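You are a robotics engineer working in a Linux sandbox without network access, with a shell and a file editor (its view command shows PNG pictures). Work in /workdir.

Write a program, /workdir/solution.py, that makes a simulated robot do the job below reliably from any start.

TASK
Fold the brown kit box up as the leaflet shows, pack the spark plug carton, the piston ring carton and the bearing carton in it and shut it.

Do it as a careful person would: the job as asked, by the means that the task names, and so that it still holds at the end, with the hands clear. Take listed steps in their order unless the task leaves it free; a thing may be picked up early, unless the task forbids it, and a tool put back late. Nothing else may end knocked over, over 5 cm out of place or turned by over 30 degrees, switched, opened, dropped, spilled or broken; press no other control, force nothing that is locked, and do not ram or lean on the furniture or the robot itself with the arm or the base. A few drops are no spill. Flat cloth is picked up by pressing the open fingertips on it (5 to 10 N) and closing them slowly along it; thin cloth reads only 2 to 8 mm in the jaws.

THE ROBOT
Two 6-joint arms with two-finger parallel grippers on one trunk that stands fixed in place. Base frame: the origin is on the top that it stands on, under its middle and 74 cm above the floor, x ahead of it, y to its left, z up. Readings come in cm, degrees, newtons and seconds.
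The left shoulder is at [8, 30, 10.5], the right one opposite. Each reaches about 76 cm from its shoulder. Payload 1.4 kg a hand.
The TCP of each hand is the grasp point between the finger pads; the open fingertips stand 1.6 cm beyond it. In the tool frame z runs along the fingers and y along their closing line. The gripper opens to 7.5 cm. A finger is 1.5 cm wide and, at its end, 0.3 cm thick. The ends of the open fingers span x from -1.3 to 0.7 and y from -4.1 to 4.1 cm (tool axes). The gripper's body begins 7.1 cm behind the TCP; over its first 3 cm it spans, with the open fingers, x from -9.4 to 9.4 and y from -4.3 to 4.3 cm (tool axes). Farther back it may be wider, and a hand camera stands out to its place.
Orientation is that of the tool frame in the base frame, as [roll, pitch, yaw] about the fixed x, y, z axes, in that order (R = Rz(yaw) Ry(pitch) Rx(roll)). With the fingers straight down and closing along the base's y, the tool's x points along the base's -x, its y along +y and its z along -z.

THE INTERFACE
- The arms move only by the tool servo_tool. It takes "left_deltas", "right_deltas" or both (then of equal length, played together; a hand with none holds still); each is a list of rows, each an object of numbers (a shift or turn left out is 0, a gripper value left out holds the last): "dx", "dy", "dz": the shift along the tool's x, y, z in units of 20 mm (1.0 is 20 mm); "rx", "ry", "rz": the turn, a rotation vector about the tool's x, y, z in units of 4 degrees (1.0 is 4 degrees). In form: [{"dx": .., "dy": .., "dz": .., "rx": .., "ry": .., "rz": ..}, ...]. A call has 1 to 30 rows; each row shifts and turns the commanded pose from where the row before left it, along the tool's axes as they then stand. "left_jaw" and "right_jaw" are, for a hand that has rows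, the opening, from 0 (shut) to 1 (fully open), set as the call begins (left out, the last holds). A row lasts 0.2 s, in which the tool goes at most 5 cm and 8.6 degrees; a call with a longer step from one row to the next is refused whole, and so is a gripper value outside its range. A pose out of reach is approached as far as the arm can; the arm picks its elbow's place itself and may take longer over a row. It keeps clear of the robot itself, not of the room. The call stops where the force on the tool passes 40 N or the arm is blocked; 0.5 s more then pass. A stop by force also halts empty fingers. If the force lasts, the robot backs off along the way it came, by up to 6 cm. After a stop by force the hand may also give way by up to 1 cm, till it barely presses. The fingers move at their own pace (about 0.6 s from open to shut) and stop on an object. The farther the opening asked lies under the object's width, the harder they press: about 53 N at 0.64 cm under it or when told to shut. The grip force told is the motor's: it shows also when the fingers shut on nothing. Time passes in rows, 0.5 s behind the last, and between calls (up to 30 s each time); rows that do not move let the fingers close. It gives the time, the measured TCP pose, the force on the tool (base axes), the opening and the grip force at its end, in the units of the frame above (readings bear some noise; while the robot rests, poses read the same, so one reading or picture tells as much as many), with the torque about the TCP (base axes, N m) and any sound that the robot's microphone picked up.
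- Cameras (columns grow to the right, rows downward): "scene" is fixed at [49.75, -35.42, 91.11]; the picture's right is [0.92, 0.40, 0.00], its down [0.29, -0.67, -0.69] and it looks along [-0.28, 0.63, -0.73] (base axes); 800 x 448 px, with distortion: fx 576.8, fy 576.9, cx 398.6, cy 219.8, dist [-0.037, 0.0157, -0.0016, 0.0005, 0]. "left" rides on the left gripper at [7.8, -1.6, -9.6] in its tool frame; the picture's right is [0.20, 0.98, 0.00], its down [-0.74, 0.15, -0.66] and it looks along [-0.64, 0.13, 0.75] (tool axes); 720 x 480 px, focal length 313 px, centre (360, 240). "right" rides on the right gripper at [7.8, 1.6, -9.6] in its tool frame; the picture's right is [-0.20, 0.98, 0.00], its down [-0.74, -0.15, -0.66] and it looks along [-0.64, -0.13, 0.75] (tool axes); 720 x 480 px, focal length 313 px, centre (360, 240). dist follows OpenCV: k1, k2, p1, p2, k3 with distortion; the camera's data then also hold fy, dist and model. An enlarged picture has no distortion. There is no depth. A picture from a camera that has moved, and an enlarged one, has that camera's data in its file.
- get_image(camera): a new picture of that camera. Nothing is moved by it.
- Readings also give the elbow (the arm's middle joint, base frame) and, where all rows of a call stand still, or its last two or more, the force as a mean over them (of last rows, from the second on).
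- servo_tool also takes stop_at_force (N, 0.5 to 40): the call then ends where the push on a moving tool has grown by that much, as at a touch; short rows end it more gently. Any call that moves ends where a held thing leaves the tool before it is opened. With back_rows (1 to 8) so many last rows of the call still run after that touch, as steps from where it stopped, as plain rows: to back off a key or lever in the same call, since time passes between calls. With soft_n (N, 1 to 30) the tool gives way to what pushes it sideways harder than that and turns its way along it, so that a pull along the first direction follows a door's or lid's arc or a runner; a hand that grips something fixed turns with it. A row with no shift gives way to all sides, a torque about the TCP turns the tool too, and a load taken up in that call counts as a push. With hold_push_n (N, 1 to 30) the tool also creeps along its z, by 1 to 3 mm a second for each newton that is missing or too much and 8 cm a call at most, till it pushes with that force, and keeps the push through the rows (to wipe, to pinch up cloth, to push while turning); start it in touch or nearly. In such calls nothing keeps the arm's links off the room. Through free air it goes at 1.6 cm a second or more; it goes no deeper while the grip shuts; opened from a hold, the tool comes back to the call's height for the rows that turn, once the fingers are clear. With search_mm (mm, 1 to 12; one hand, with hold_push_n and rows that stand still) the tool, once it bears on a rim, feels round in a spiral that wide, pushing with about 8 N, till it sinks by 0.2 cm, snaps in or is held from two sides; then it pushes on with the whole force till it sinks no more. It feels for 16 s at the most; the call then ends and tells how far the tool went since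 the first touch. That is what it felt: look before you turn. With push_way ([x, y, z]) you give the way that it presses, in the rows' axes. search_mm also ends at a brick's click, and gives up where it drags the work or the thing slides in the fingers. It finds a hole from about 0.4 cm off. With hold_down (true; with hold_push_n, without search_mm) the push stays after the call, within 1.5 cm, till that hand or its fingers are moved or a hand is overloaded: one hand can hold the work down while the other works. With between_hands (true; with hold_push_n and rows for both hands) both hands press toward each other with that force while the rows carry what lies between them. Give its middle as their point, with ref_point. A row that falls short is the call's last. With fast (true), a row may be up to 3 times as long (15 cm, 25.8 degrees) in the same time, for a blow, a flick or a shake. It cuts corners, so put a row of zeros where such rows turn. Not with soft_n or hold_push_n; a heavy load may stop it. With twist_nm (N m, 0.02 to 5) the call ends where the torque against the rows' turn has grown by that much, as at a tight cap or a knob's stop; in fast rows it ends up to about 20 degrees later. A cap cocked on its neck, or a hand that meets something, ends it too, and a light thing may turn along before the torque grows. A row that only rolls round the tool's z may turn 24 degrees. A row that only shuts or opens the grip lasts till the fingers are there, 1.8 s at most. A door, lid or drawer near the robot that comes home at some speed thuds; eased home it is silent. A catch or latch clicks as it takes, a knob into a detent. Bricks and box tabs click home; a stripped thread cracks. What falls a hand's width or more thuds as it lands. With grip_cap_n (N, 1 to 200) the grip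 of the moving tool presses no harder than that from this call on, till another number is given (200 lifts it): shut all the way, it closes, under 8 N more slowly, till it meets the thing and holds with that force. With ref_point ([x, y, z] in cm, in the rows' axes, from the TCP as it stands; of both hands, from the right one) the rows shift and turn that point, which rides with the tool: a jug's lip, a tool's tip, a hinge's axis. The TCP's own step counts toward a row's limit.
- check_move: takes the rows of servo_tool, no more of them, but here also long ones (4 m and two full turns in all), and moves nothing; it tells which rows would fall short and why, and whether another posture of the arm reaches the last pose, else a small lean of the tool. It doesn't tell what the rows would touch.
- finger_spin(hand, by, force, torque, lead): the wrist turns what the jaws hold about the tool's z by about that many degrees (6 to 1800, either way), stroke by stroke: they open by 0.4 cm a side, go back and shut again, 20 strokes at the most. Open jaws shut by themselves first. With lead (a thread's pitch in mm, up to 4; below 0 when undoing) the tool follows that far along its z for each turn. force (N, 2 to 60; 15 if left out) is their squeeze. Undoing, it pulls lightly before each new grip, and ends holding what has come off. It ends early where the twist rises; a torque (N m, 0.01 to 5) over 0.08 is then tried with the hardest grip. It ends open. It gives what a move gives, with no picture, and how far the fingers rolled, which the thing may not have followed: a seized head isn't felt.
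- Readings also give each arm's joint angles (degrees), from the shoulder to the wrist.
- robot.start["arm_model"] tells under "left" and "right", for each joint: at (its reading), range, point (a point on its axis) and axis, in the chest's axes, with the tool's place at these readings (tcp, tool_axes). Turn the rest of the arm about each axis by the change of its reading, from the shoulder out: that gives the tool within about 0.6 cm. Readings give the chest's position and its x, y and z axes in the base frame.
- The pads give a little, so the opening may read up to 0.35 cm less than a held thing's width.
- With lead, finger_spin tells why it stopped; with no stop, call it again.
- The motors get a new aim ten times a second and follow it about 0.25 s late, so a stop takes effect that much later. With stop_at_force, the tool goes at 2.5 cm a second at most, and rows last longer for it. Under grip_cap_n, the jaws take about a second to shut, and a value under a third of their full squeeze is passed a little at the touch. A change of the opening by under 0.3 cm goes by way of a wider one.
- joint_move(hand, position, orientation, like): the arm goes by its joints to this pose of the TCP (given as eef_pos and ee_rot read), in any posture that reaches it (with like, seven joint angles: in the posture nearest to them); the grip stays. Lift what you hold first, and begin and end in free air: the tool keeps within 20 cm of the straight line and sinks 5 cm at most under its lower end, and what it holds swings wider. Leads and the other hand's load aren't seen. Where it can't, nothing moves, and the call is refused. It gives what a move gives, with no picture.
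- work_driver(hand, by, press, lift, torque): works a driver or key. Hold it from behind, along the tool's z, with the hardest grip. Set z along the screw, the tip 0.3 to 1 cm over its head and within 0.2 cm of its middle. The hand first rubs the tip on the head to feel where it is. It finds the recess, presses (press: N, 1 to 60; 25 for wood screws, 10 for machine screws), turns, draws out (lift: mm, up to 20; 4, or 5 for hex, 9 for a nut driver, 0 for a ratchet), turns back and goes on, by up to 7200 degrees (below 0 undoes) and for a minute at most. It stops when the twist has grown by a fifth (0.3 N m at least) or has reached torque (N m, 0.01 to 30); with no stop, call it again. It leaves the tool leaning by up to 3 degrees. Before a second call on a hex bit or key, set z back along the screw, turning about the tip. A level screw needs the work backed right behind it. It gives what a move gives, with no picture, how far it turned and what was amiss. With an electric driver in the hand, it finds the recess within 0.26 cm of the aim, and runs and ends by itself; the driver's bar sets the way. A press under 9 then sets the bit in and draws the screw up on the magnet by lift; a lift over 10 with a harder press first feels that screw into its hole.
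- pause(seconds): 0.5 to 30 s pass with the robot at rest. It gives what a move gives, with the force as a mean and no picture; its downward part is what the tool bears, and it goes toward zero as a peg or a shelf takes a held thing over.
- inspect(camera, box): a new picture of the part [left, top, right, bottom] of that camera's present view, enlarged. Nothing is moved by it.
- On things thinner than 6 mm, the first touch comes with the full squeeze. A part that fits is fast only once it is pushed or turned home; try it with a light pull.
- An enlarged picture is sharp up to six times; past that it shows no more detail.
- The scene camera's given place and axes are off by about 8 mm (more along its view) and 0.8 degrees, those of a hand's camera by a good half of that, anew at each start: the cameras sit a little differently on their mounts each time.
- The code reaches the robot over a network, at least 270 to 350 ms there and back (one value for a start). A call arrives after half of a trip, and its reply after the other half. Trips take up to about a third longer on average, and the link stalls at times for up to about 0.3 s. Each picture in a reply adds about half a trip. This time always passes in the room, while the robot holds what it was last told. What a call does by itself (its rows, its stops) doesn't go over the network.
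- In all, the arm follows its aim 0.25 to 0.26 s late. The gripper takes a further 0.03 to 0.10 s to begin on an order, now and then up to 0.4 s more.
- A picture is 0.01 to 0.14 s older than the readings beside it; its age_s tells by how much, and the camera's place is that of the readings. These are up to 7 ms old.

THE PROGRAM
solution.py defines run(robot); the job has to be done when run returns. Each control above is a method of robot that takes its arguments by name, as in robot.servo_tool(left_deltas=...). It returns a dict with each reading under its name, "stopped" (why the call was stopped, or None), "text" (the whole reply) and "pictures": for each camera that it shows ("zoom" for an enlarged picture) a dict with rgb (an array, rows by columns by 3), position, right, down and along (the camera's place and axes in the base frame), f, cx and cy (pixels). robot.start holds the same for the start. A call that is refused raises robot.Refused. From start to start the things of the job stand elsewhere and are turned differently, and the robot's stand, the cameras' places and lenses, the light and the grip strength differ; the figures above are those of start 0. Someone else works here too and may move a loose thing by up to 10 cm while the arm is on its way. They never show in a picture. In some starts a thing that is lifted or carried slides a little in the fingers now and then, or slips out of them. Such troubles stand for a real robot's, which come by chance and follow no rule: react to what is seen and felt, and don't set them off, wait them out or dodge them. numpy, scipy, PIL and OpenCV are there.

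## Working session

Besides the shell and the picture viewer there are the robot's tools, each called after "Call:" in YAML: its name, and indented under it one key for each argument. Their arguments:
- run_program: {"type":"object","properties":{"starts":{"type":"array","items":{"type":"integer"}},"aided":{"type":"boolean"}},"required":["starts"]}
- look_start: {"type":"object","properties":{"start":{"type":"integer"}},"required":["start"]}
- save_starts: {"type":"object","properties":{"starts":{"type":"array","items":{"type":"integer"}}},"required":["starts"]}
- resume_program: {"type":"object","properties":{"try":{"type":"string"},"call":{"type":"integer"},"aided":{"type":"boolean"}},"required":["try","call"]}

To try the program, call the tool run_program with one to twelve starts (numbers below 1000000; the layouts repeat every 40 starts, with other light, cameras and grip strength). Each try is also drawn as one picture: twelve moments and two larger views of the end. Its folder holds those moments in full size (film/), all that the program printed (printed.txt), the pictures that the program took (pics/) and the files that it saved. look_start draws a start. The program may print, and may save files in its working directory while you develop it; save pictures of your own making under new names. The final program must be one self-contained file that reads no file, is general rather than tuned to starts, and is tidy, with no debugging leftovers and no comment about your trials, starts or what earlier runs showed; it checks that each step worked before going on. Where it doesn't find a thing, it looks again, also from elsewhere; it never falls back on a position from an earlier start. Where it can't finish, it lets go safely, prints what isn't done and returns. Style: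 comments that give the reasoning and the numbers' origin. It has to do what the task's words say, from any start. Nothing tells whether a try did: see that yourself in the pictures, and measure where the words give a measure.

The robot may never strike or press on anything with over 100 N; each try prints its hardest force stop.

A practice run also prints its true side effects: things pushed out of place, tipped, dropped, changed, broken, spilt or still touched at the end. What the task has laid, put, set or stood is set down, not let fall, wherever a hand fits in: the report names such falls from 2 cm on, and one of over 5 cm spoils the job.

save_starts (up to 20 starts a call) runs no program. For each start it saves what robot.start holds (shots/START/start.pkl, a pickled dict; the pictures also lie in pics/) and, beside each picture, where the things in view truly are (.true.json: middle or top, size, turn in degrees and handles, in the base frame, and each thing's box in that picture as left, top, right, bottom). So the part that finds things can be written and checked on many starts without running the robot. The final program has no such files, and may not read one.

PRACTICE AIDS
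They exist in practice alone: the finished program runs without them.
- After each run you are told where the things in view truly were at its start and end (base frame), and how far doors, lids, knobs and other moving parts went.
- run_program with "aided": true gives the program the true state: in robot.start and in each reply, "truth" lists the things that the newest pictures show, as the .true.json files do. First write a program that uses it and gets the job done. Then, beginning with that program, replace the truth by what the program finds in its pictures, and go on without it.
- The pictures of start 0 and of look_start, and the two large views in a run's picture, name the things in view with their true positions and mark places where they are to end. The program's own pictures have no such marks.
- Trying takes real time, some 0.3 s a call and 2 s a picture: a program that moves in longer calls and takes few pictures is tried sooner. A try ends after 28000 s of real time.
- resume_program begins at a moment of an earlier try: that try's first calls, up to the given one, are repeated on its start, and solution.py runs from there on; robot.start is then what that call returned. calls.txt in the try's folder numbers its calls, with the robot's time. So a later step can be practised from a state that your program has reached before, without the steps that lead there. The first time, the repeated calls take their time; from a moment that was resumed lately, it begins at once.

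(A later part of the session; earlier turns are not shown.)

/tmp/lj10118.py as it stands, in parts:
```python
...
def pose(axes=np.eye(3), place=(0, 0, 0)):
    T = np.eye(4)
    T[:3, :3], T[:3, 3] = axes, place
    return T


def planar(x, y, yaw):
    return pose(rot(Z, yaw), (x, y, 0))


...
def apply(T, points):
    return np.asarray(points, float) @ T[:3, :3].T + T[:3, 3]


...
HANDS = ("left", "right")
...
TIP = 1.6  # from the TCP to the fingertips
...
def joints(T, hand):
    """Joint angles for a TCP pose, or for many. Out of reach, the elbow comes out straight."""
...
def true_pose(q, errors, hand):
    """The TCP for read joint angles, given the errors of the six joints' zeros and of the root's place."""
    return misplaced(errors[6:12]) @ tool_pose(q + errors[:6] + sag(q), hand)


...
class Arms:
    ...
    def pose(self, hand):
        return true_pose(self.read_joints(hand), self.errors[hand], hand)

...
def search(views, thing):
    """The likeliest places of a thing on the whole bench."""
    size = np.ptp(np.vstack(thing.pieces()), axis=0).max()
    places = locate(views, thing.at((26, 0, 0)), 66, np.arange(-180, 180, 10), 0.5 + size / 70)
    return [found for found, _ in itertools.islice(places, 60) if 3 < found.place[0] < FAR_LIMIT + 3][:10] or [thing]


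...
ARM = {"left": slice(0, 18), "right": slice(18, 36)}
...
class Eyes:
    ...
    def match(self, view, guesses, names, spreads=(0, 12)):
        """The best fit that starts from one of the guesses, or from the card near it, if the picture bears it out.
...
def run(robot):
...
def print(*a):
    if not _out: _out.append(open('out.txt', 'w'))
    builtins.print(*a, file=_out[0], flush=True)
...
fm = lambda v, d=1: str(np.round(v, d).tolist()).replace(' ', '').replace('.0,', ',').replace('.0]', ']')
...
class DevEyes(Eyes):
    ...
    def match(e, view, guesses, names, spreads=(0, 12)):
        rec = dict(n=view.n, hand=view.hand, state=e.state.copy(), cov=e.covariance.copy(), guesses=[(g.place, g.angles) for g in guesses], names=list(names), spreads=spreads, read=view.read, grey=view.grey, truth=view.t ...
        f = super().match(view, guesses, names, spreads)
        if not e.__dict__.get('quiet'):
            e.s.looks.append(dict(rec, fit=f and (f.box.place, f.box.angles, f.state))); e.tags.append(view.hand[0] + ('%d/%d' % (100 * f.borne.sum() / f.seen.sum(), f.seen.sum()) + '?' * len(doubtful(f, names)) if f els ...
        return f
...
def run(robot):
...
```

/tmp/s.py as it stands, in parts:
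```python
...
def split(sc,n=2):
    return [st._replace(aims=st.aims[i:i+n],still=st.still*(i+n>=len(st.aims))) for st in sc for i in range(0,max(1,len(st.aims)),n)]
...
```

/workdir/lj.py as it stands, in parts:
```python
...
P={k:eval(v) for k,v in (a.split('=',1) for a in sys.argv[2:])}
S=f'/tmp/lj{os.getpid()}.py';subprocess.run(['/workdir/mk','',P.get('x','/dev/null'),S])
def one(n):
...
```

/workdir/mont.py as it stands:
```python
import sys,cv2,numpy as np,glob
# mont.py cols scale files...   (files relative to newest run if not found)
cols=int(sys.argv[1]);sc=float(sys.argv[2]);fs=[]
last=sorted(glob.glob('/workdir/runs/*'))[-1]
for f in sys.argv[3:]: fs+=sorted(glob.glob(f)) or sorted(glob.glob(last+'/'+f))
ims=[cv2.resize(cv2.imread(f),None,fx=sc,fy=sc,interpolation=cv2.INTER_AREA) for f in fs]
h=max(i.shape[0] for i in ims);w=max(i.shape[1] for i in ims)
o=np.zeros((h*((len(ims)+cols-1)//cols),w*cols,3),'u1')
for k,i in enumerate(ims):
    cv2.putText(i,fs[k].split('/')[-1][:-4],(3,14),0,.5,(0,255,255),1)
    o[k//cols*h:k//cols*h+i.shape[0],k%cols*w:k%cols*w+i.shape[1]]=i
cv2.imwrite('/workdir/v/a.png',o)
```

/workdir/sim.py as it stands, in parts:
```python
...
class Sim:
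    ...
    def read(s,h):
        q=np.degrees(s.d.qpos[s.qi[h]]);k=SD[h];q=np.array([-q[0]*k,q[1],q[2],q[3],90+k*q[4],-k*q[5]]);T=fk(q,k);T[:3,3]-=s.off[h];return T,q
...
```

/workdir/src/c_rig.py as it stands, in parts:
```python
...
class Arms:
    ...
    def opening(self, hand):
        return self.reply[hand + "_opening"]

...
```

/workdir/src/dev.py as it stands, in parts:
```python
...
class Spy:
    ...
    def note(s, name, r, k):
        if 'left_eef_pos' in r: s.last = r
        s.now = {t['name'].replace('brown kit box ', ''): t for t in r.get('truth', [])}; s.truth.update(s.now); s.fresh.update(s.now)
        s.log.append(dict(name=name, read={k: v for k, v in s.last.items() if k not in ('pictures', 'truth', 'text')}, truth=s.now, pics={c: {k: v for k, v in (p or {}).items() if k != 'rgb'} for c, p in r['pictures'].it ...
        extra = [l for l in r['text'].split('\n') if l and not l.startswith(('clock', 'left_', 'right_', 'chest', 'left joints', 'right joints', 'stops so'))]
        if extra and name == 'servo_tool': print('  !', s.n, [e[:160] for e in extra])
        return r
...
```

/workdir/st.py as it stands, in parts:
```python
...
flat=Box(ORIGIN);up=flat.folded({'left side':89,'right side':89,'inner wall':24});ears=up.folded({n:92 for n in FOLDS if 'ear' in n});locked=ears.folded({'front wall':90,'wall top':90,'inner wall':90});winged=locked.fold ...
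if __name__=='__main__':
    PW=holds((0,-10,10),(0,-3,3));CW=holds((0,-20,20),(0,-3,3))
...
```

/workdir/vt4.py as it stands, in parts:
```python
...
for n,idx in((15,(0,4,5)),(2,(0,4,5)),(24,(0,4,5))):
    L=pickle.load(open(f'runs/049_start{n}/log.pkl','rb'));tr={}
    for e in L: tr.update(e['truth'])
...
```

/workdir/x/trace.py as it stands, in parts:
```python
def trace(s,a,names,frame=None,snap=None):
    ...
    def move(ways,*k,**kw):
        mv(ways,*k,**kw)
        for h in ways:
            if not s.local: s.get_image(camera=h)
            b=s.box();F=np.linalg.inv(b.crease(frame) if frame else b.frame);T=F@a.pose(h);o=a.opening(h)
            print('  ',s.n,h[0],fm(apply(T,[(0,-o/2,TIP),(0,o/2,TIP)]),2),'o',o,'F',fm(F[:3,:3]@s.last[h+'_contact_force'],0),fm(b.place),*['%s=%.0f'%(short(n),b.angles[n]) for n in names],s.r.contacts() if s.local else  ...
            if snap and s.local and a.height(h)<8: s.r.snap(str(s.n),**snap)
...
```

```bash
cd /workdir && cat > ol <<'E'
#!/usr/bin/env python3
import sys,re,os,glob
# ol RUN:START[:from[:to]] | N (replica)
for a in sys.argv[1:]:
    p=a.split(':')
    f=f'/tmp/lj/{p[1]}/out.txt' if p[0]=='' else glob.glob(f'/workdir/runs/{int(p[0]):03d}_*start{p[1]}/out.txt')[0]
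    lo,hi=(list(map(int,p[2:]))+[0,99999][len(p)-2:]);n=0;o=[]
    for l in open(f).read().split('\n'):
        m=re.match(r'\s*!? ?(\d+) ',l) or re.search(r'call (\d+)',l)
        if m: n=int(m[1])
        if not lo<=n<=hi or l.startswith(('END','DONE')) or not l or (l.startswith('Backing') and ('stopped' in l or 'reach' in l)): continue
        l=re.sub(r' +z [\d.]+ 0$','',l)
        for x,y in (('move box to','MB'),('move tray to','MT'),(' look ',' '),(' room ',' '),(' left ',' L '),(' right ',' R '),('the force on the tool passed its limit at','force'),(' (the readings are from after the stop)',''),('; the commanded pose is now the measured one',''),('stopped in ',''),('the arm was ',''),(' (hand on something outside)','*'),('out of reach, approached as far as the arm can: ','OOR '),('(left hand)','L'),('(right hand)','R'),('  ! ','!'),('spot ','')): l=l.replace(x,y)
        o.append(l[:int(os.environ.get('W',170))])
    print(f'[{a}]','; '.join(o))
E
./ol 50:15 50:35 50:2 50:24
```

```text
[50:15] == 0 find the things and make call 0 clock 0; 12 search [26.6,-10,135.5]; 24 l98/194 r100/200 l100/217 r97/194 l94/182 r96/194 [26.1,-10.3,137.6] d[-0.9,-0.1,-0.4]; 26 yellow NONE; 28 yellow NONE; 42 yellow [29,34,-167] d[-0.8,-0.4,0]; 44 blue [30.8,26.5,-255.5] d[-0.8,-0.4,1.5]; 46 green [33,18.4,-165.5] d[-0.6,-0.3,1.5]; 48 black [31,26.3,-167] d[-0.7,-0.2,0]; 48 MT [29.5,31,-90]; 50 black NONE; 58 black [29.6,31.6,-93] d[-0.8,-0.2,0]; 60 r97/193 [26.3,-10.4,137.7] d[-0.7,-0.2,-0.3]; 60 MB [24,0,180]; 72 l98/224 [24.4,-1,170.7] d[-0.6,-0.1,-0.3]; 84 l98/230 [24.3,-0.8,172.3] d[-0.5,-0.1,0.3]; !88 ['row 3 L: force 40 N']; 91 l100/203 [24.2,-0.7,172.2] d[-0.6,-0,0.2]; 103 l98/231 [24.2,-0.7,173.1] d[-0.6,-0.1,0.1]; 120 l98/232 r98/202 l99/226 r98/187 l100/263 r98/183 l100/156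 r100/221 [24.1,-0.8,172.8] d[-0.7,-0.2,-0.2]; errors [-0.8,-0.2,0.3,1,-3.7,-2.2,0.1,-0,-0,-0,-0.2,0.2,0.3,-0.5,0.6,0.3,-0.1,0.1] [-0.3,0.3,0.4,0.5,-0.6,-2.6,-0.1,0,-0.2,0,-0.9,-0.2,-0.3,-0.2,-0,0.1,-0.1,-0]; == 1 raise the sides call 120 clock 275; 120 > pinch_up iw L 1 -10 0 2.2; 130 l100/157 [24.2,-0.6,173] d[0.1,0,0.3] iw=15(16); 130 > pinch_up ls R -1 0 0 3.1; 147 r95/138? r99/196? r99/108 [23.4,-0.8,173.2] d[0.1,0.1,0.4] ls=21(20); 147 MB [20,0,156]; 156 l99/222 [21,-0.3,173.2] d[0.1,0.1,0.4]; !160 ['row 4 L: force 40 N']; 163 l100/184 [20.9,-0.3,173.2] d[0,0.1,0.4]; 171 l99/222 [20.6,-0.2,173.1] d[0.1,0.1,0.3]; 179 l99/222 [20.5,-0.1,173.1] d[0,0.1,0.3]; 187 l99/221 [20.5,-0.1,173.1] d[0.1,0.1,0.3]; 195 l99/221 [20.5,-0.1,173] d[0.1,0.1,0.2]; 203 l100/220 [20.5,-0,173] d[0.1,0.1,0.3]; 211 l99/218 [20.4,-0,173] d[0.1,0.1,0.3]; 211 MB [20,0,156]; !215 ['row 4 L: force 40 N']; 218 l100/178 [20.3,-0.1,173.1] d[0.1,0.1,0.4]; 226 l100/212 [20.2,-0,173.1] d[0.1,0.1,0.3]; 234 l99/215 [20.2,-0,173.1] d[0.1,0.1,0.3]; !238 ['row 4 L: force 40 N']; 241 l100/164 [19.8,-0.1,173.3] d[-0,0.1,0.5]; 249 l99/211 [19.9,-0.2,173.3] d[-0,0,0.5]; 257 l99/212 [19.9,-0.2,173.3] d[0,0,0.5]; 265 l99/210 [19.9,-0.2,173.4] d[0.1,0,0.6]; 273 l99/212 [19.9,-0.2,173.3] d[0,0,0.5]; 273 MB [20,0,156]; 281 l99/210 [19.9,-0.1,173.3] d[0,0.1,0.6]; 289 l99/211 [19.9,-0.2,173.3] d[0,0,0.6]; 297 l99/211 [19.9,-0.2,173.4] d[-0,0,0.6]; 305 l99/211 [19.9,-0.2,173.4] d[0,0,0.6]; 313 l99/209 [19.9,-0.2,173.4] d[0,0,0.6]; 321 l99/212 [19.9,-0.1,173.4] d[-0,0.1,0.6]; 329 l99/211 [19.9,-0.2,173.4] d[0,0,0.6]; 337 l99/211 [19.9,-0.2,173.4] d[0,0,0.6]; 337 MB [20,0,156]; 345 l99/211 [19.9,-0.1,173.4] d[-0,0.1,0.6]; 353 l99/210 [19.9,-0.1,173.4] d[-0,0.1,0.6]; 361 l99/210 [19.9,-0.1,173.4] d[0,0.1,0.6]; 369 l99/211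 [19.9,-0.1,173.4] d[-0,0.1,0.6]; 377 l99/211 [19.9,-0.1,173.4] d[0,0.1,0.6]; 385 l99/210 [19.9,-0.1,173.4] d[0,0.1,0.6]; 393 l99/210 [19.9,-0.1,173.4] d[0,0.1,0.6]; 401 l99/213 [19.9,-0.1,173.4] d[0,0.1,0.6]; 401 MB [20,0,156]; 409 l99/211 [19.9,-0.1,173.4] d[0,0.1,0.6]; 417 l99/212 [19.9,-0.1,173.4] d[0,0.1,0.6]; 425 l99/211 [19.9,-0.1,173.4] d[0,0.1,0.6]; 433 l99/212 [19.9,-0.1,173.4] d[0,0.1,0.6]; 441 l99/211 [19.9,-0.1,173.4] d[0,0.1,0.6]; 449 l99/209 [19.9,-0.1,173.4] d[0,0.1,0.6]; 457 l99/211 [19.9,-0.1,173.4] d[0,0.1,0.7]; 465 l99/212 [19.9,-0.1,173.3] d[-0,0.1,0.6]; 465 MB [20,0,156]; 473 l99/212 [19.9,-0.1,173.4] d[-0,0.1,0.6]; 481 l99/210 [19.9,-0.1,173.4] d[0,0.1,0.6]; 489 l99/212 [19.9,-0.1,173.4] d[0,0.1,0.6]; 497 l99/211 [19.9,-0.1,173.4] d[0,0.1,0.6]; 505 l99/209 [19.9,-0.1,173.4] d[-0,0.1,0.6]; 513 l99/211 [19.9,-0.1,173.4] d[0,0.1,0.6]; 521 l99/210 [19.9,-0.1,173.4] d[0,0.1,0.6]; 529 l99/211 [19.9,-0.1,173.5] d[0,0.1,0.7]; TROUBLE there is no for the arms
[50:35] == 0 find the things and make call 0 clock 0; 12 search [16.5,47.5,-183]; 24 l100/71 r98/151 l100/119 r100/170 l99/154 r100/94 [16.6,47,-185.1] d[0.4,-0.4,-1.1]; 26 yellow [24.4,12.5,-160] d[-0,-0.3,0]; 28 blue [27.2,5,-160] d[-0,-0.5,0]; 30 green [30.1,-2.8,-160.5] d[-0,-0.4,-0.5]; 32 black [27.3,5.2,-160] d[0,0.1,0]; 32 MT [29.5,-31,-90]; 34 black NONE; 42 black [29.1,-30.6,-91.5] d[-0.5,-0.5,-0.5]; 44 l100/149 [16.8,47,-185.1] d[0.6,-0.4,-1.1]; 44 MB [24,0,0]; 53 l100/61 [17.6,38.9,-191.4] d[0.5,-0.4,-0.4]; 62 r100/180 [20.3,25.8,-191.9] d[0.3,-0.3,-0.9]; 74 l100/204 [20.6,23.1,-204.8] d[0.2,-0.4,-0.8]; 82 l98/171 [22.8,11.7,-204.2] d[0.3,-0.2,-0.2]; 94 r99/234 [22.3,10.8,-214] d[-0.1,-0.2,-0]; 103 l100/200 [24.2,2.3,-215.4] d[0.2,-0.3,-0.4]; 115 l100/168 [25.6,1.9,-245.9] d[0.2,-0.4,-0.9];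 127 r97/180 [25.7,-1,-311.9] d[-0,-0.4,-0.9]; 144 l99/207 r97/179 l100/198 r99/249 l97/173 r100/262 l98/221 r99/165 [25.6,-1,-311.9] d[-0.1,-0.4,-0.9]; errors [0.1,0.3,-0.3,-0.7,-1.4,-0.7,-0.1,-0,-0.1,0.1,-0.7,0,0.1,-0.1,0,0.2,-0.5,-0.3] [-0.3,0.4,0.5,0.3,0.4,-2.5,0.1,0,-0,-0.2,-0.8,-0.1,-0,0.1,0.4,0.4,0.1,0.2]; == 1 raise the sides call 144 clock 336; 144 > pinch_up iw R -1 0 0 5.0; 154 r100/191 [25.2,-0.7,-312] d[-0.1,0.1,-0] iw=13(14); 154 > pinch_up rs L 1 0 0 4.0; 165 l98/178 [25.3,-0.6,-312.5] d[0,0.1,-0.6] rs=24(21); 165 > crease_over rs L 1 -12 0 4.2; 177 l95/214 [25.3,-1.2,-312.9] d[-0.1,0.1,-0] rs=63(63); 177 > crease_over rs L 1 -20 0 5.7; 189 l96/133 [25.1,-1.6,-312.7] d[0.1,0.2,0.3] rs=90(88) rfe=-19(-19) rbe=-19(-19); 189 > pinch_up ls L -1 0 0 2.6; 199 l99/206 [25.7,-0.5,-311.9] d[-0,0.2,0] ls=23(20); 199 > crease_over ls R 1 -12 -3 2.6; !204 ['row 5 R: force 40 N']; 209 r98/163? r100/179 [25.7,-0.6,-312.1] d[-0,-0,-0.1] ls=22(20); 209 > crease_over ls R 1 -12 -3 2.6; !213 ['row 5 R: force 40 N']; 216 r100/205 [25.7,-0.6,-312.1] d[-0,-0,-0.1] ls=21(20); 216 > crease_over ls R 1 -12 -3 2.6; !220 ['row 6 R: force 40 N']; 223 r100/211 [25.7,-0.7,-312.1] d[-0.1,-0,-0.2] ls=21(20); 223 > crease_over ls R 1 -12 -3 2.6; !227 ['row 5 R: force 40 N']; 230 r100/208 [25.7,-0.6,-312.1] d[-0,-0,-0.2] ls=21(20); 230 > crease_over ls R 1 -12 -3 2.6; !234 ['row 5 R: force 40 N']; 237 r100/206 [25.7,-0.7,-312.1] d[-0,-0,-0.2] ls=22(20); TROUBLE the L side does not stay up
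[50:2] == 0 find the things and make call 0 clock 0; 12 search [18.5,-6.7,56.9]; 24 l96/176 r96/188 l100/109 r99/229 l98/240 r96/192 [20.4,-7.3,60.2] d[0,-0,1.2]; 26 yellow [26.5,16,-23] d[-0.1,0.2,2]; 28 blue [29.3,23,-206] d[-0.6,0.1,-1]; 30 green [32.8,31,-203] d[-0.7,0.5,2]; 32 black [29.3,23,-204.5] d[-0.8,-0.2,0.5]; 32 MT [29.5,31,-270]; 35 black NONE; 43 black [30,30.4,-267] d[-0.7,0.1,1]; 45 r98/208 [20.5,-7.4,60.3] d[0.1,-0.1,1.3]; 45 MB [24,0,180]; 54 l99/211 [25,-1.8,67.5] d[-0.3,-0,1.5]; 66 l97/163 [24.6,0.2,133.9] d[-0.2,0.2,1.9]; 78 l100/229 [24,-0.3,163.3] d[-0.2,0.2,1.3]; 90 l99/228 [23.9,-0.4,169.9] d[-0.2,0.3,1.9]; !94 ['row 3 L: force 40 N']; 97 l100/194 [23.6,-0.6,169.6] d[-0.5,0.1,1.6]; 109 l100/231 [23.9,-0.4,171] d[-0.3,0.2,2]; !116 ['row 3 R: force 40 N']; 121 r98/189 [24,-0.7,171] d[-0.2,0.1,1]; 133 l100/233 [24,-0.5,171.4] d[-0.3,0.3,1.4]; 149 l100/233 r99/202 l100/221 r98/184 l100/275 r95/185 l100/208 r99/177 [24.1,-0.6,171.2] d[-0.2,0.2,1.2]; errors [-1,-0.1,0.2,2.5,-0.1,3.5,0.4,0.1,-0.2,0.1,-0.6,0,-0.6,-0.3,0.5,0.3,0,0.1] [0.9,0.7,-0.5,-1.7,0.1,-2.9,-0.4,-0.1,-0.1,-0.2,-0.9,-0,0.1,-0.3,0.2,-0,-0.1,-0.2]; == 1 raise the sides call 149 clock 338; 149 > pinch_up iw L 1 -10 0 2.4; 159 l100/155 [24,-0.8,171.6] d[0.1,-0,0.4] iw=13(16); 159 > pinch_up ls R -1 0 0 3.3; 173 r90/137? r99/190 [23.4,-0.9,171.8] d[0.2,-0,-0.4] ls=20(22); 173 MB [20,-2,156]; 182 l100/220 [21,-1.8,171.4] d[-0,0,0.2]; 190 l100/220 [20.9,-1.8,171.4] d[-0.1,0.1,0.2]; 198 l100/219 [20.8,-1.8,171.4] d[-0.1,0.1,0.2]; 206 l100/220 [20.8,-1.7,171.4] d[-0.1,0.2,0.2]; 214 l100/219 [20.8,-1.8,171.4] d[-0,0.1,0.2]; 222 l100/220 [20.8,-1.7,171.4] d[-0.1,0.2,0.2]; 230 l100/220 [20.8,-1.8,171.4] d[-0.1,0.1,0.2]; 238 l100/219 [20.7,-1.8,171.4] d[-0.1,0.1,0.1]; 238 MB [20,-2,156]; 246 l100/220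 [20.7,-1.8,171.4] d[-0.1,0.1,0.2]; 254 l100/220 [20.7,-1.8,171.4] d[-0.1,0.1,0.1]; 262 l100/216 [20.7,-1.8,171.4] d[-0.1,0.1,0.1]; 270 l100/220 [20.7,-1.8,171.4] d[-0.1,0.1,0.1]; 278 l100/221 [20.7,-1.8,171.4] d[-0,0.1,0.1]; 286 l100/214 [20.7,-1.8,171.3] d[-0.1,0.1,0.1]; 294 l100/218 [20.7,-1.8,171.3] d[-0.1,0.1,0.1]; 302 l100/219 [20.6,-1.8,171.3] d[-0.1,0.1,0.1]; 302 MB [20,-2,156]; 310 l100/218 [20.6,-1.8,171.3] d[-0.1,0.1,0.1]; 318 l100/216 [20.6,-1.8,171.3] d[-0.1,0.1,0.1]; 326 l100/216 [20.6,-1.8,171.3] d[-0.1,0.1,0.1]; 334 l100/219 [20.6,-1.8,171.3] d[-0.1,0.1,0.1]; 342 l100/218 [20.6,-1.8,171.3] d[-0.1,0.1,0.1]; 350 l100/215 [20.6,-1.8,171.3] d[-0.2,0.1,0.1]; 358 l100/214 [20.6,-1.8,171.3] d[-0,0.1,0.1]; 366 l100/214 [20.6,-1.8,171.3] d[-0.1,0.1,0.1]; 366 MB [20,-2,156]; 374 l100/214 [20.6,-1.8,171.3] d[-0.1,0.1,0.1]; 382 l100/216 [20.5,-1.8,171.3] d[-0.1,0.1,0.1]; 390 l100/216 [20.5,-1.8,171.3] d[-0.1,0.1,0.1]; 398 l100/216 [20.5,-1.8,171.3] d[-0.1,0.1,0.1]; 406 l100/216 [20.5,-1.9,171.3] d[-0.1,0.1,0]; 414 l100/216 [20.5,-1.8,171.3] d[-0.1,0.1,0]; 422 l100/216 [20.6,-1.8,171.3] d[-0.1,0.1,0.1]; 430 l100/216 [20.5,-1.8,171.3] d[-0.1,0.1,0.1]; 430 MB [20,-2,156]; 438 l100/214 [20.6,-1.8,171.3] d[-0.1,0.1,0.1]; 446 l100/215 [20.5,-1.8,171.3] d[-0.1,0.1,0]; 454 l100/216 [20.5,-1.8,171.3] d[-0.1,0.1,0.1]; 462 l100/214 [20.5,-1.8,171.3] d[-0.1,0.1,0.1]; 470 l100/216 [20.5,-1.8,171.3] d[-0.1,0.1,0]; 478 l100/215 [20.5,-1.9,171.3] d[-0.2,0,0]; 486 l100/215 [20.5,-1.8,171.3] d[-0.1,0.1,0.1]; !490 ['row 4 L: force 40 N']; 493 l100/192 [20.4,-1.9,171.3] d[-0.1,-0,0]; 493 MB [20,-2,156]; 501 l100/213 [20.4,-1.8,171.3] d[-0.1,0.1,0.1]; 509 l100/213 [20.4,-1.8,171.3] d[-0.2,0.1,0]; 517 l100/213 [20.4,-1.8,171.3] d[-0.2,0.1,0.1]; 525 l100/213 [20.4,-1.8,171.3] d[-0.1,0.1,0.1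]; 533 l100/213 [20.4,-1.8,171.3] d[-0.1,0.1,0.1]; 541 l100/213 [20.4,-1.8,171.3] d[-0.2,0.1,0.1]; 549 l100/214 [20.4,-1.8,171.3] d[-0.2,0.1,0.1]; 557 l100/213 [20.4,-1.8,171.3] d[-0.2,0.1,0]; TROUBLE there is no for the arms
[50:24] == 0 find the things and make call 0 clock 0; 12 search [15.7,4.3,-115.3]; 24 l98/180 r99/180 l97/235 r97/196 l98/241 r98/221 [15.4,4.5,-113.9] d[-1,0.4,0.1]; 26 yellow [18.4,-23.3,-100] d[-1.1,-0.2,0]; 28 blue [25.8,-24.8,-190] d[-1.4,-0.3,0]; 30 green NONE; 32 green NONE; 45 green [34.4,-25.5,-98.5] d[-1.1,0.4,1.5]; 47 black [26.7,-24.5,-100] d[-0.9,0,0]; 47 MT [29.5,-31,-90]; 49 black NONE; 57 black [29,-30.2,-90] d[-1.1,-0.2,-1]; 59 l98/215 [15.5,4.7,-113.9] d[-0.9,0.6,0.1]; 59 MB [24,0,0]; !65 ['right hand OOR row 7 (row 7: the arm would meet the other arm; short by 1.8 cm and 4.0 degrees)']; 69 l98/193 [15.3,4.9,-113.2] d[-0.9,0.4,-0.2]; !74 ['the R forearm leant on something, up to 12 N', 'row 9 R: blocked (forearm on the other arm)']; !75 ['the L forearm leant on something, up to 8 N', 'row 7 R: blocked (forearm on the other arm)']; !76 ['the L forearm leant on something, up to 6 N']; !77 ['right hand OOR row 2 (row 2: the arm would meet the other arm; short by 2.6 cm and 5.0 degrees)', 'the L forearm leant on something, up to 5 N', 'row 2 L: blocked (; LOST row 2 L: blocked (forearm on the other arm); 77 [24,0,-0] d[7.8,-4.5,113] WRONG; !83 ['right hand OOR row 9 (row 9: the arm would meet the other arm; short by 2.7 cm and 7.0 degrees)', 'the R forearm leant on something, up to 19 N']; !84 ['left hand OOR row 1 (row 1: the arm would meet the other arm; short by 1.3 cm and 1.0 degrees)', 'the R forearm leant on something, up to 20 N']; !85 ['left hand OOR row 1 (row 1: the arm would meet the other arm; short by 1.1 cm and 0.0 degrees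)', 'the R forearm leant on something, up to 20 N']; !86 ['the R forearm leant on something, up to 20 N']; 88 l97/191 [15.4,5.1,-112.9] d[-0.9,0.5,0.1]; !96 ['row 14 L: force 40 N']; 101 r90/101 [15.1,6.4,-96] d[-2.2,0.5,-1]; !107 ['right hand OOR row 13 (row 13: the arm would meet the other arm; short by 2.3 cm and 5.0 degrees)']; 111 l98/154 [16.3,6.2,-95.8] d[-0.7,0.3,0.2]; !117 ['right hand OOR row 12 (row 12: the arm would meet the other arm; short by 0.8 cm and 2.0 degrees)']; 121 l98/146 [15.7,6.4,-95.8] d[-0.9,0.4,0.2]; !126 ['row 4 L: force 42 N']; 129 l100/142 [15.7,6.3,-96.2] d[-0.8,0.4,-0.2]; 141 l98/181 [19.9,1.9,-32.5] d[-1,0.3,-0.5]; 157 l97/168 r90/178 l99/239 r100/211 l98/195 r98/237 l98/227 r99/240 [19.8,1.7,-32.6] d[-1.1,0.1,-0.6]; errors [0.4,0.7,0.6,0.5,1.2,1.5,-0.3,-0,-0.1,0.1,-1.4,0,0.5,-0.2,-0,-0.1,0.1,-0] [-0.7,0.1,0.4,3.5,-0.3,-0.6,0.3,0,-0,0,-0.3,-0,0.1,0.1,-0.4,-0.2,0.3,0.2]; == 1 raise the sides call 157 clock 353; 157 MB [22,8,-28]; !165 ['row 8 L: force 40 N']; 170 r100/211 [21.4,5,-31] d[0.2,0,0.6]; !177 ['row 4 R: force 40 N']; 182 r99/218 [21.4,5.1,-31.1] d[0.2,0.1,0.5]; 194 r100/233 [22.2,6.9,-29.4] d[0.2,0.1,0.2]; 194 > pinch_up iw L -1 0 3 3.7; 205 l97/194 [22.4,8.1,-28.6] d[0.1,0.2,1] iw=17(14); 205 MB [22,8,-28]; 217 r99/235 [22.5,7.9,-29] d[0.2,0.1,0.6]; 217 > pinch_up rs L 1 0 0 4.4; 228 l94/118 [21.8,8.5,-29.3] d[0.2,-0.1,0.3] rs=16(18); 228 MB [22,8,-28]; 240 r100/231 [21.8,8.6,-29.7] d[0.2,0.1,-0.1]; 240 MB [22,8,-28]; 252 r100/231 [21.8,8.6,-29.6] d[0.2,0,-0.1]; 252 MB [22,8,-28]; 264 r100/230 [21.8,8.6,-29.6] d[0.2,0,-0]; 264 MB [22,8,-28]; 276 r100/231 [21.8,8.6,-29.6] d[0.2,0,-0]; 276 MB [22,8,-28]; !283 ['row 4 R: force 40 N']; 288 r100/210 [21.8,8.6,-29.7] d[0.2,0.1,-0.1]; 288 MB [22,8,-28]; !295 ['row 4 R: force 40 N'];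 300 r100/211 [21.5,8.8,-30.4] d[0.2,-0,0.2]; TROUBLE there is no for the arms
```

```bash
cd /workdir && cat > cl.py <<'E'
import sys,pickle,glob,runpy,numpy as np,subprocess
def lib():
    subprocess.run(['/workdir/mk','','/dev/null','/tmp/lib_cl.py']);return runpy.run_path('/tmp/lib_cl.py')
def load(r,s):
    d=glob.glob(f'/workdir/runs/{int(r):03d}_*start{s}')[0];return d,pickle.load(open(d+'/log.pkl','rb'))
if __name__=='__main__':
    globals().update({k:v for k,v in lib().items() if not k.startswith('__')})
    for a in sys.argv[1:]:
        r,s,lo,hi=a.split(':')[:4];d,L=load(r,s);print(a);c0=L['call']
        for n in range(int(lo),int(hi)+1):
            e=L['log'][n-c0];p=L['log'][n-c0-1]
            if e['name']!='servo_tool': continue
            K=L['kept'][max([k for k in L['kept'] if k<n] or [min(L['kept'])])];F=np.linalg.inv(planar(*K['box'][0]))
            for h in HANDS:
                R=e['read']
                if np.abs(np.subtract(R[h+'_eef_pos'],p['read'][h+'_eef_pos'])).max()<.02 and abs(R[h+'_opening']-p['read'][h+'_opening'])<.05 and np.linalg.norm(np.subtract(R[h+'_contact_force'],p['read'][h+'_contact_force']))<6: continue
                q=joints(pose(Rotation.from_euler('xyz',R[h+'_ee_rot'],degrees=True).as_matrix(),R[h+'_eef_pos']),h);T=F@true_pose(q,K['state'][ARM[h]],h);o=R[h+'_opening']
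                print(' ',n,h[0],fm(apply(T,[(0,-o/2,TIP),(0,o/2,TIP)] if o>1 else (0,0,TIP)),2),'z',fm(T[:3,2],2),'o',o,'F',fm(F[:3,:3]@R[h+'_contact_force'],0),'q',fm(q,0))
E
python3 cl.py 50:7:86:104 50:7:146:167 50:35:200:206; grep -n "^ *89\b" runs/050_start7/calls.txt | cut -c1-600
```

```text
89:89 206.7 s servo_tool
```

```bash
cd /workdir && sed -i "s/if not k.startswith('__')})/if not k.startswith('__') and k!='print'})/" cl.py; rm -f out.txt; python3 cl.py 50:7:86:104 50:7:146:167 50:35:200:206
```

```text
50:7:86:104
  86 l [3.34,16.03,9.03] z [-0.01,-0,-1] o 0.51 F [-1,2,-1] q [30,12,96,72,88,-3]
  86 r [-6.33,-8.92,13.06] z [-0.49,0.44,-0.75] o 0.51 F [1,1,1] q [36,-8,122,62,49,44]
  88 l [3.46,15.88,4.03] z [-0,-0.01,-1] o 0.51 F [1,0,2] q [31,14,105,60,88,-2]
  89 l [3.43,15.88,0.51] z [-0,-0.01,-1] o 0.51 F [1,1,2] q [31,16,110,53,88,-2]
  89 r [-6.36,-8.93,13.04] z [-0.49,0.44,-0.75] o 0.51 F [-1,1,0] q [36,-8,121,62,49,43]
  90 l [[2.83,14.59,5.47],[3.74,17.45,5.44]] z [-0.01,-0.01,-1] o 3.0 F [-1,0,-1] q [30,13,103,64,88,-2]
  91 l [[-7.76,3.85,17.07],[-9.21,6.2,15.9]] z [-0.15,-0.51,-0.85] o 3.0 F [-0,-1,1] q [34,-9,111,75,56,47]
  93 l [3.26,16.1,8.92] z [-0,0,-1] o 0.59 F [-1,0,-0] q [30,12,96,71,89,-2]
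  95 l [3.37,16.03,3.95] z [0,0,-1] o 0.59 F [-0,0,1] q [30,14,106,60,89,-2]
  96 l [3.34,15.9,0.31] z [0,0,-1] o 0.59 F [0,-0,17] q [30,16,111,52,89,-2]
  97 l [3.34,15.92,0.31] z [0,0,-1] o 0.59 F [0,0,18] q [30,16,111,52,89,-2]
  97 r [-3.61,-10.66,8.93] z [0,-0.01,-1] o 0.51 F [-1,1,-1] q [64,2,106,69,90,2]
  98 r [-3.68,-10.6,4.06] z [0,-0,-1] o 0.51 F [-0,0,1] q [64,4,116,57,90,2]
  99 r [-3.71,-10.59,0.35] z [0,0,-1] o 0.51 F [0,1,18] q [64,7,121,48,90,2]
  100 l [2.27,15.48,0.39] z [0.05,-0.02,-1] o 0.59 F [7,2,14] q [32,11,116,48,88,-2]
  100 r [-1.08,-11.46,0.32] z [-0.06,0.01,-1] o 0.43 F [-7,1,14] q [55,7,121,49,87,2]
  101 l [1.03,16.07,3.95] z [0,0,-1] o 0.59 F [-0,0,-1] q [32,9,111,59,89,-2]
  101 r [0.05,-11.69,4.07] z [-0.01,0.01,-1] o 0.51 F [-0,0,-1] q [54,4,116,57,90,2]
  102 l [2.42,35.77,15.12] z [0.15,0.08,-0.98] o 0.59 F [-1,-1,-1] q [-11,3,91,75,90,-2]
  103 l [2.39,35.76,15.14] z [0.15,0.08,-0.98] o 0.59 F [-1,-1,-2] q [-11,3,91,75,90,-2]
  103 r [-6.47,-9.01,13.12] z [-0.48,0.45,-0.76] o 0.51 F [-0,-0,-0] q [36,-8,121,62,49,44]
50:7:146:167
  146 r [13.13,-33.44,14.83] z [0.16,-0.01,-0.99] o 0.51 F [2,0,1] q [-10,2,93,73,91,1]
  147 l [[5.73,3.32,10.22],[11.99,6.87,8.15]] z [-0.18,-0.24,-0.95] o 7.49 F [0,0,0] q [38,35,64,82,71,-30]
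  147 r [13.1,-33.45,14.81] z [0.16,-0.01,-0.99] o 0.51 F [2,-0,1] q [-10,2,93,73,91,1]
  148 l [[-2.85,-11.44,9.16],[-2.83,-18.92,9.63]] z [0.03,-0.06,-1] o 7.49 F [-0,-1,1] q [78,38,57,80,89,-109]
  150 l [[-2.94,-11.46,4.12],[-2.94,-18.95,3.86]] z [0,0.03,-1] o 7.49 F [-3,5,-2] q [78,45,57,78,89,-109]
  151 l [[-3.21,-11.34,0.49],[-3.21,-18.82,0.16]] z [-0.01,0.04,-1] o 7.49 F [1,0,8] q [78,46,64,71,89,-109]
  152 l [[-3.51,-10.92,3.54],[-3.49,-18.39,2.94]] z [-0.04,0.08,-1] o 7.49 F [-2,4,-0] q [78,47,54,82,87,-110]
  153 l [[-1.39,-2.37,9.9],[1.81,-9.1,10.63]] z [-0.08,-0.15,-0.99] o 7.49 F [-0,1,-1] q [65,22,78,73,80,-97]
  155 l [[-3.46,-10.97,6.76],[-3.45,-18.46,6.88]] z [-0.01,-0.02,-1] o 7.49 F [-1,4,-1] q [77,39,59,79,87,-110]
  155 r [12.97,-33.81,14.89] z [0.17,-0.01,-0.99] o 0.51 F [2,0,1] q [-10,1,93,73,91,1]
  157 l [[-3.42,-10.95,1.8],[-3.42,-18.42,1.27]] z [-0.03,0.07,-1] o 7.49 F [-1,2,0] q [78,46,59,77,87,-110]
  158 l [[-3.49,-10.91,0.65],[-3.48,-18.38,0.12]] z [-0.03,0.07,-1] o 7.49 F [-1,-0,1] q [78,46,62,75,88,-110]
  159 l [[-3.26,-11.1,5.63],[-3.24,-18.57,5.13]] z [-0.03,0.07,-1] o 7.49 F [-0,3,-1] q [77,47,50,86,88,-110]
  160 l [[-1.2,-3.02,11.57],[1.85,-9.78,12.64]] z [-0.05,-0.18,-0.98] o 7.49 F [1,-3,1] q [66,20,77,74,81,-97]
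  162 l [[-3.14,-11.21,8.92],[-3.12,-18.69,9.31]] z [0.03,-0.05,-1] o 7.49 F [-2,5,-2] q [78,37,59,79,89,-109]
  164 l [[-3.03,-11.36,3.83],[-3.02,-18.84,3.51]] z [0,0.04,-1] o 7.49 F [-1,4,-1] q [78,44,59,78,89,-110]
  165 l [[-3.57,-11.24,-0.52],[-3.62,-18.67,-0.95]] z [-0.02,0.06,-1] o 7.45 F [-2,5,26] q [78,45,66,71,88,-110]
  166 l [[-3.38,-11.43,-0.22],[-3.41,-18.52,-0.48]] z [-0.01,0.04,-1] o 7.1 F [0,-3,26] q [78,44,67,69,88,-110]
  167 l [[-3.08,-12.93,0.42],[-3.18,-16.28,3.52]] z [-0,-0.68,-0.73] o 4.56 F [1,-0,1] q [71,13,127,-2,71,-111]
50:35:200:206
  200 l [[29,14.53,14.83],[33.59,20.41,14.85]] z [0.13,-0.1,-0.99] o 7.46 F [-1,-1,-1] q [-9,3,92,76,92,2]
  201 l [[29.05,14.57,14.89],[33.64,20.46,14.92]] z [0.13,-0.1,-0.99] o 7.46 F [-0,-0,-1] q [-9,3,92,76,92,2]
  201 r [[-12.84,3.49,10.16],[-15.26,3.5,8.37]] z [0.58,0.21,-0.79] o 3.0 F [0,-1,1] q [89,-44,145,40,102,-54]
  203 r [[-12.84,3.54,6.14],[-15.26,3.54,4.37]] z [0.58,0.21,-0.79] o 3.0 F [-0,-0,2] q [90,-42,154,31,102,-54]
  204 l [[29.04,14.53,14.9],[33.64,20.41,14.92]] z [0.13,-0.1,-0.99] o 7.46 F [1,-0,1] q [-9,3,92,76,92,1]
  204 r [[-12.83,3.6,2.23],[-15.26,3.59,0.47]] z [0.57,0.2,-0.79] o 3.0 F [1,1,0] q [90,-38,162,20,102,-53]
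  205 r [[-14.81,2.82,6.71],[-18.05,2.83,4.35]] z [0.58,0.2,-0.79] o 4.01 F [-1,-0,-2] q [95,-49,155,39,106,-49]
  206 r [[0.34,-6.84,16.39],[-2.91,-6.67,14.04]] z [0.49,-0.51,-0.71] o 4.01 F [-2,-1,-0] q [71,-2,113,48,130,-59]
```

```bash
cd /workdir && ls runs/050_start7/film | head -20; python3 mont.py 2 1 runs/050_start7/pics/*scene.png runs/050_start24/pics/*scene.png runs/050_start0/pics/027* runs/050_start0/pics/042* runs/050_start0/pics/044* runs/050_start0/pics/*scene.png
```

```text
00_0s.png
01_18s.png
02_62s.png
03_86s.png
04_113s.png
05_142s.png
06_180s.png
07_216s.png
08_272s.png
09_321s.png
10_403s.png
11_440s.pngTraceback (most recent call last):
  File "/workdir/mont.py", line 6, in <module>
    ims=[cv2.resize(cv2.imread(f),None,fx=sc,fy=sc,interpolation=cv2.INTER_AREA) for f in fs]
         ~~~~~~~~~~^^^^^^^^^^^^^^^^^^^^^^^^^^^^^^^^^^^^^^^^^^^^^^^^^^^^^^^^^^^^^
cv2.error: OpenCV(4.12.0) /io/opencv/modules/imgproc/src/resize.cpp:4208: error: (-215:Assertion failed) !ssize.empty() in function 'resize'
```

View /workdir/v/a.png

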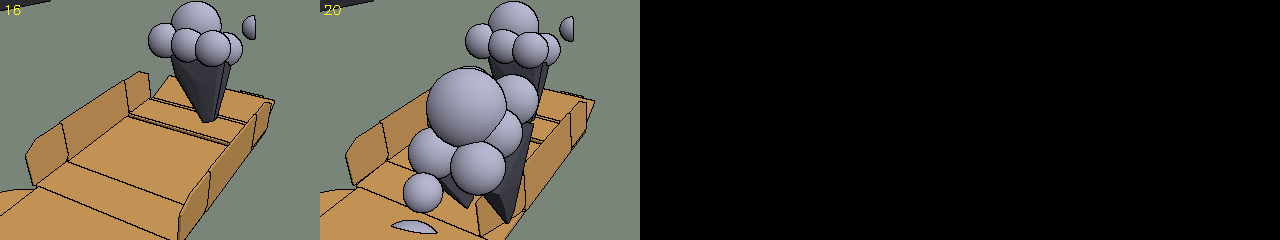

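```bash
cd /workdir && python3 mont.py 2 .8 runs/050_start7/pics/*scene.png runs/050_start0/pics/*scene.png runs/050_start0/pics/027*png runs/050_start0/pics/042*png runs/050_start0/pics/044*png runs/050_start7/pics/027*png
```

```text
(no output)
```

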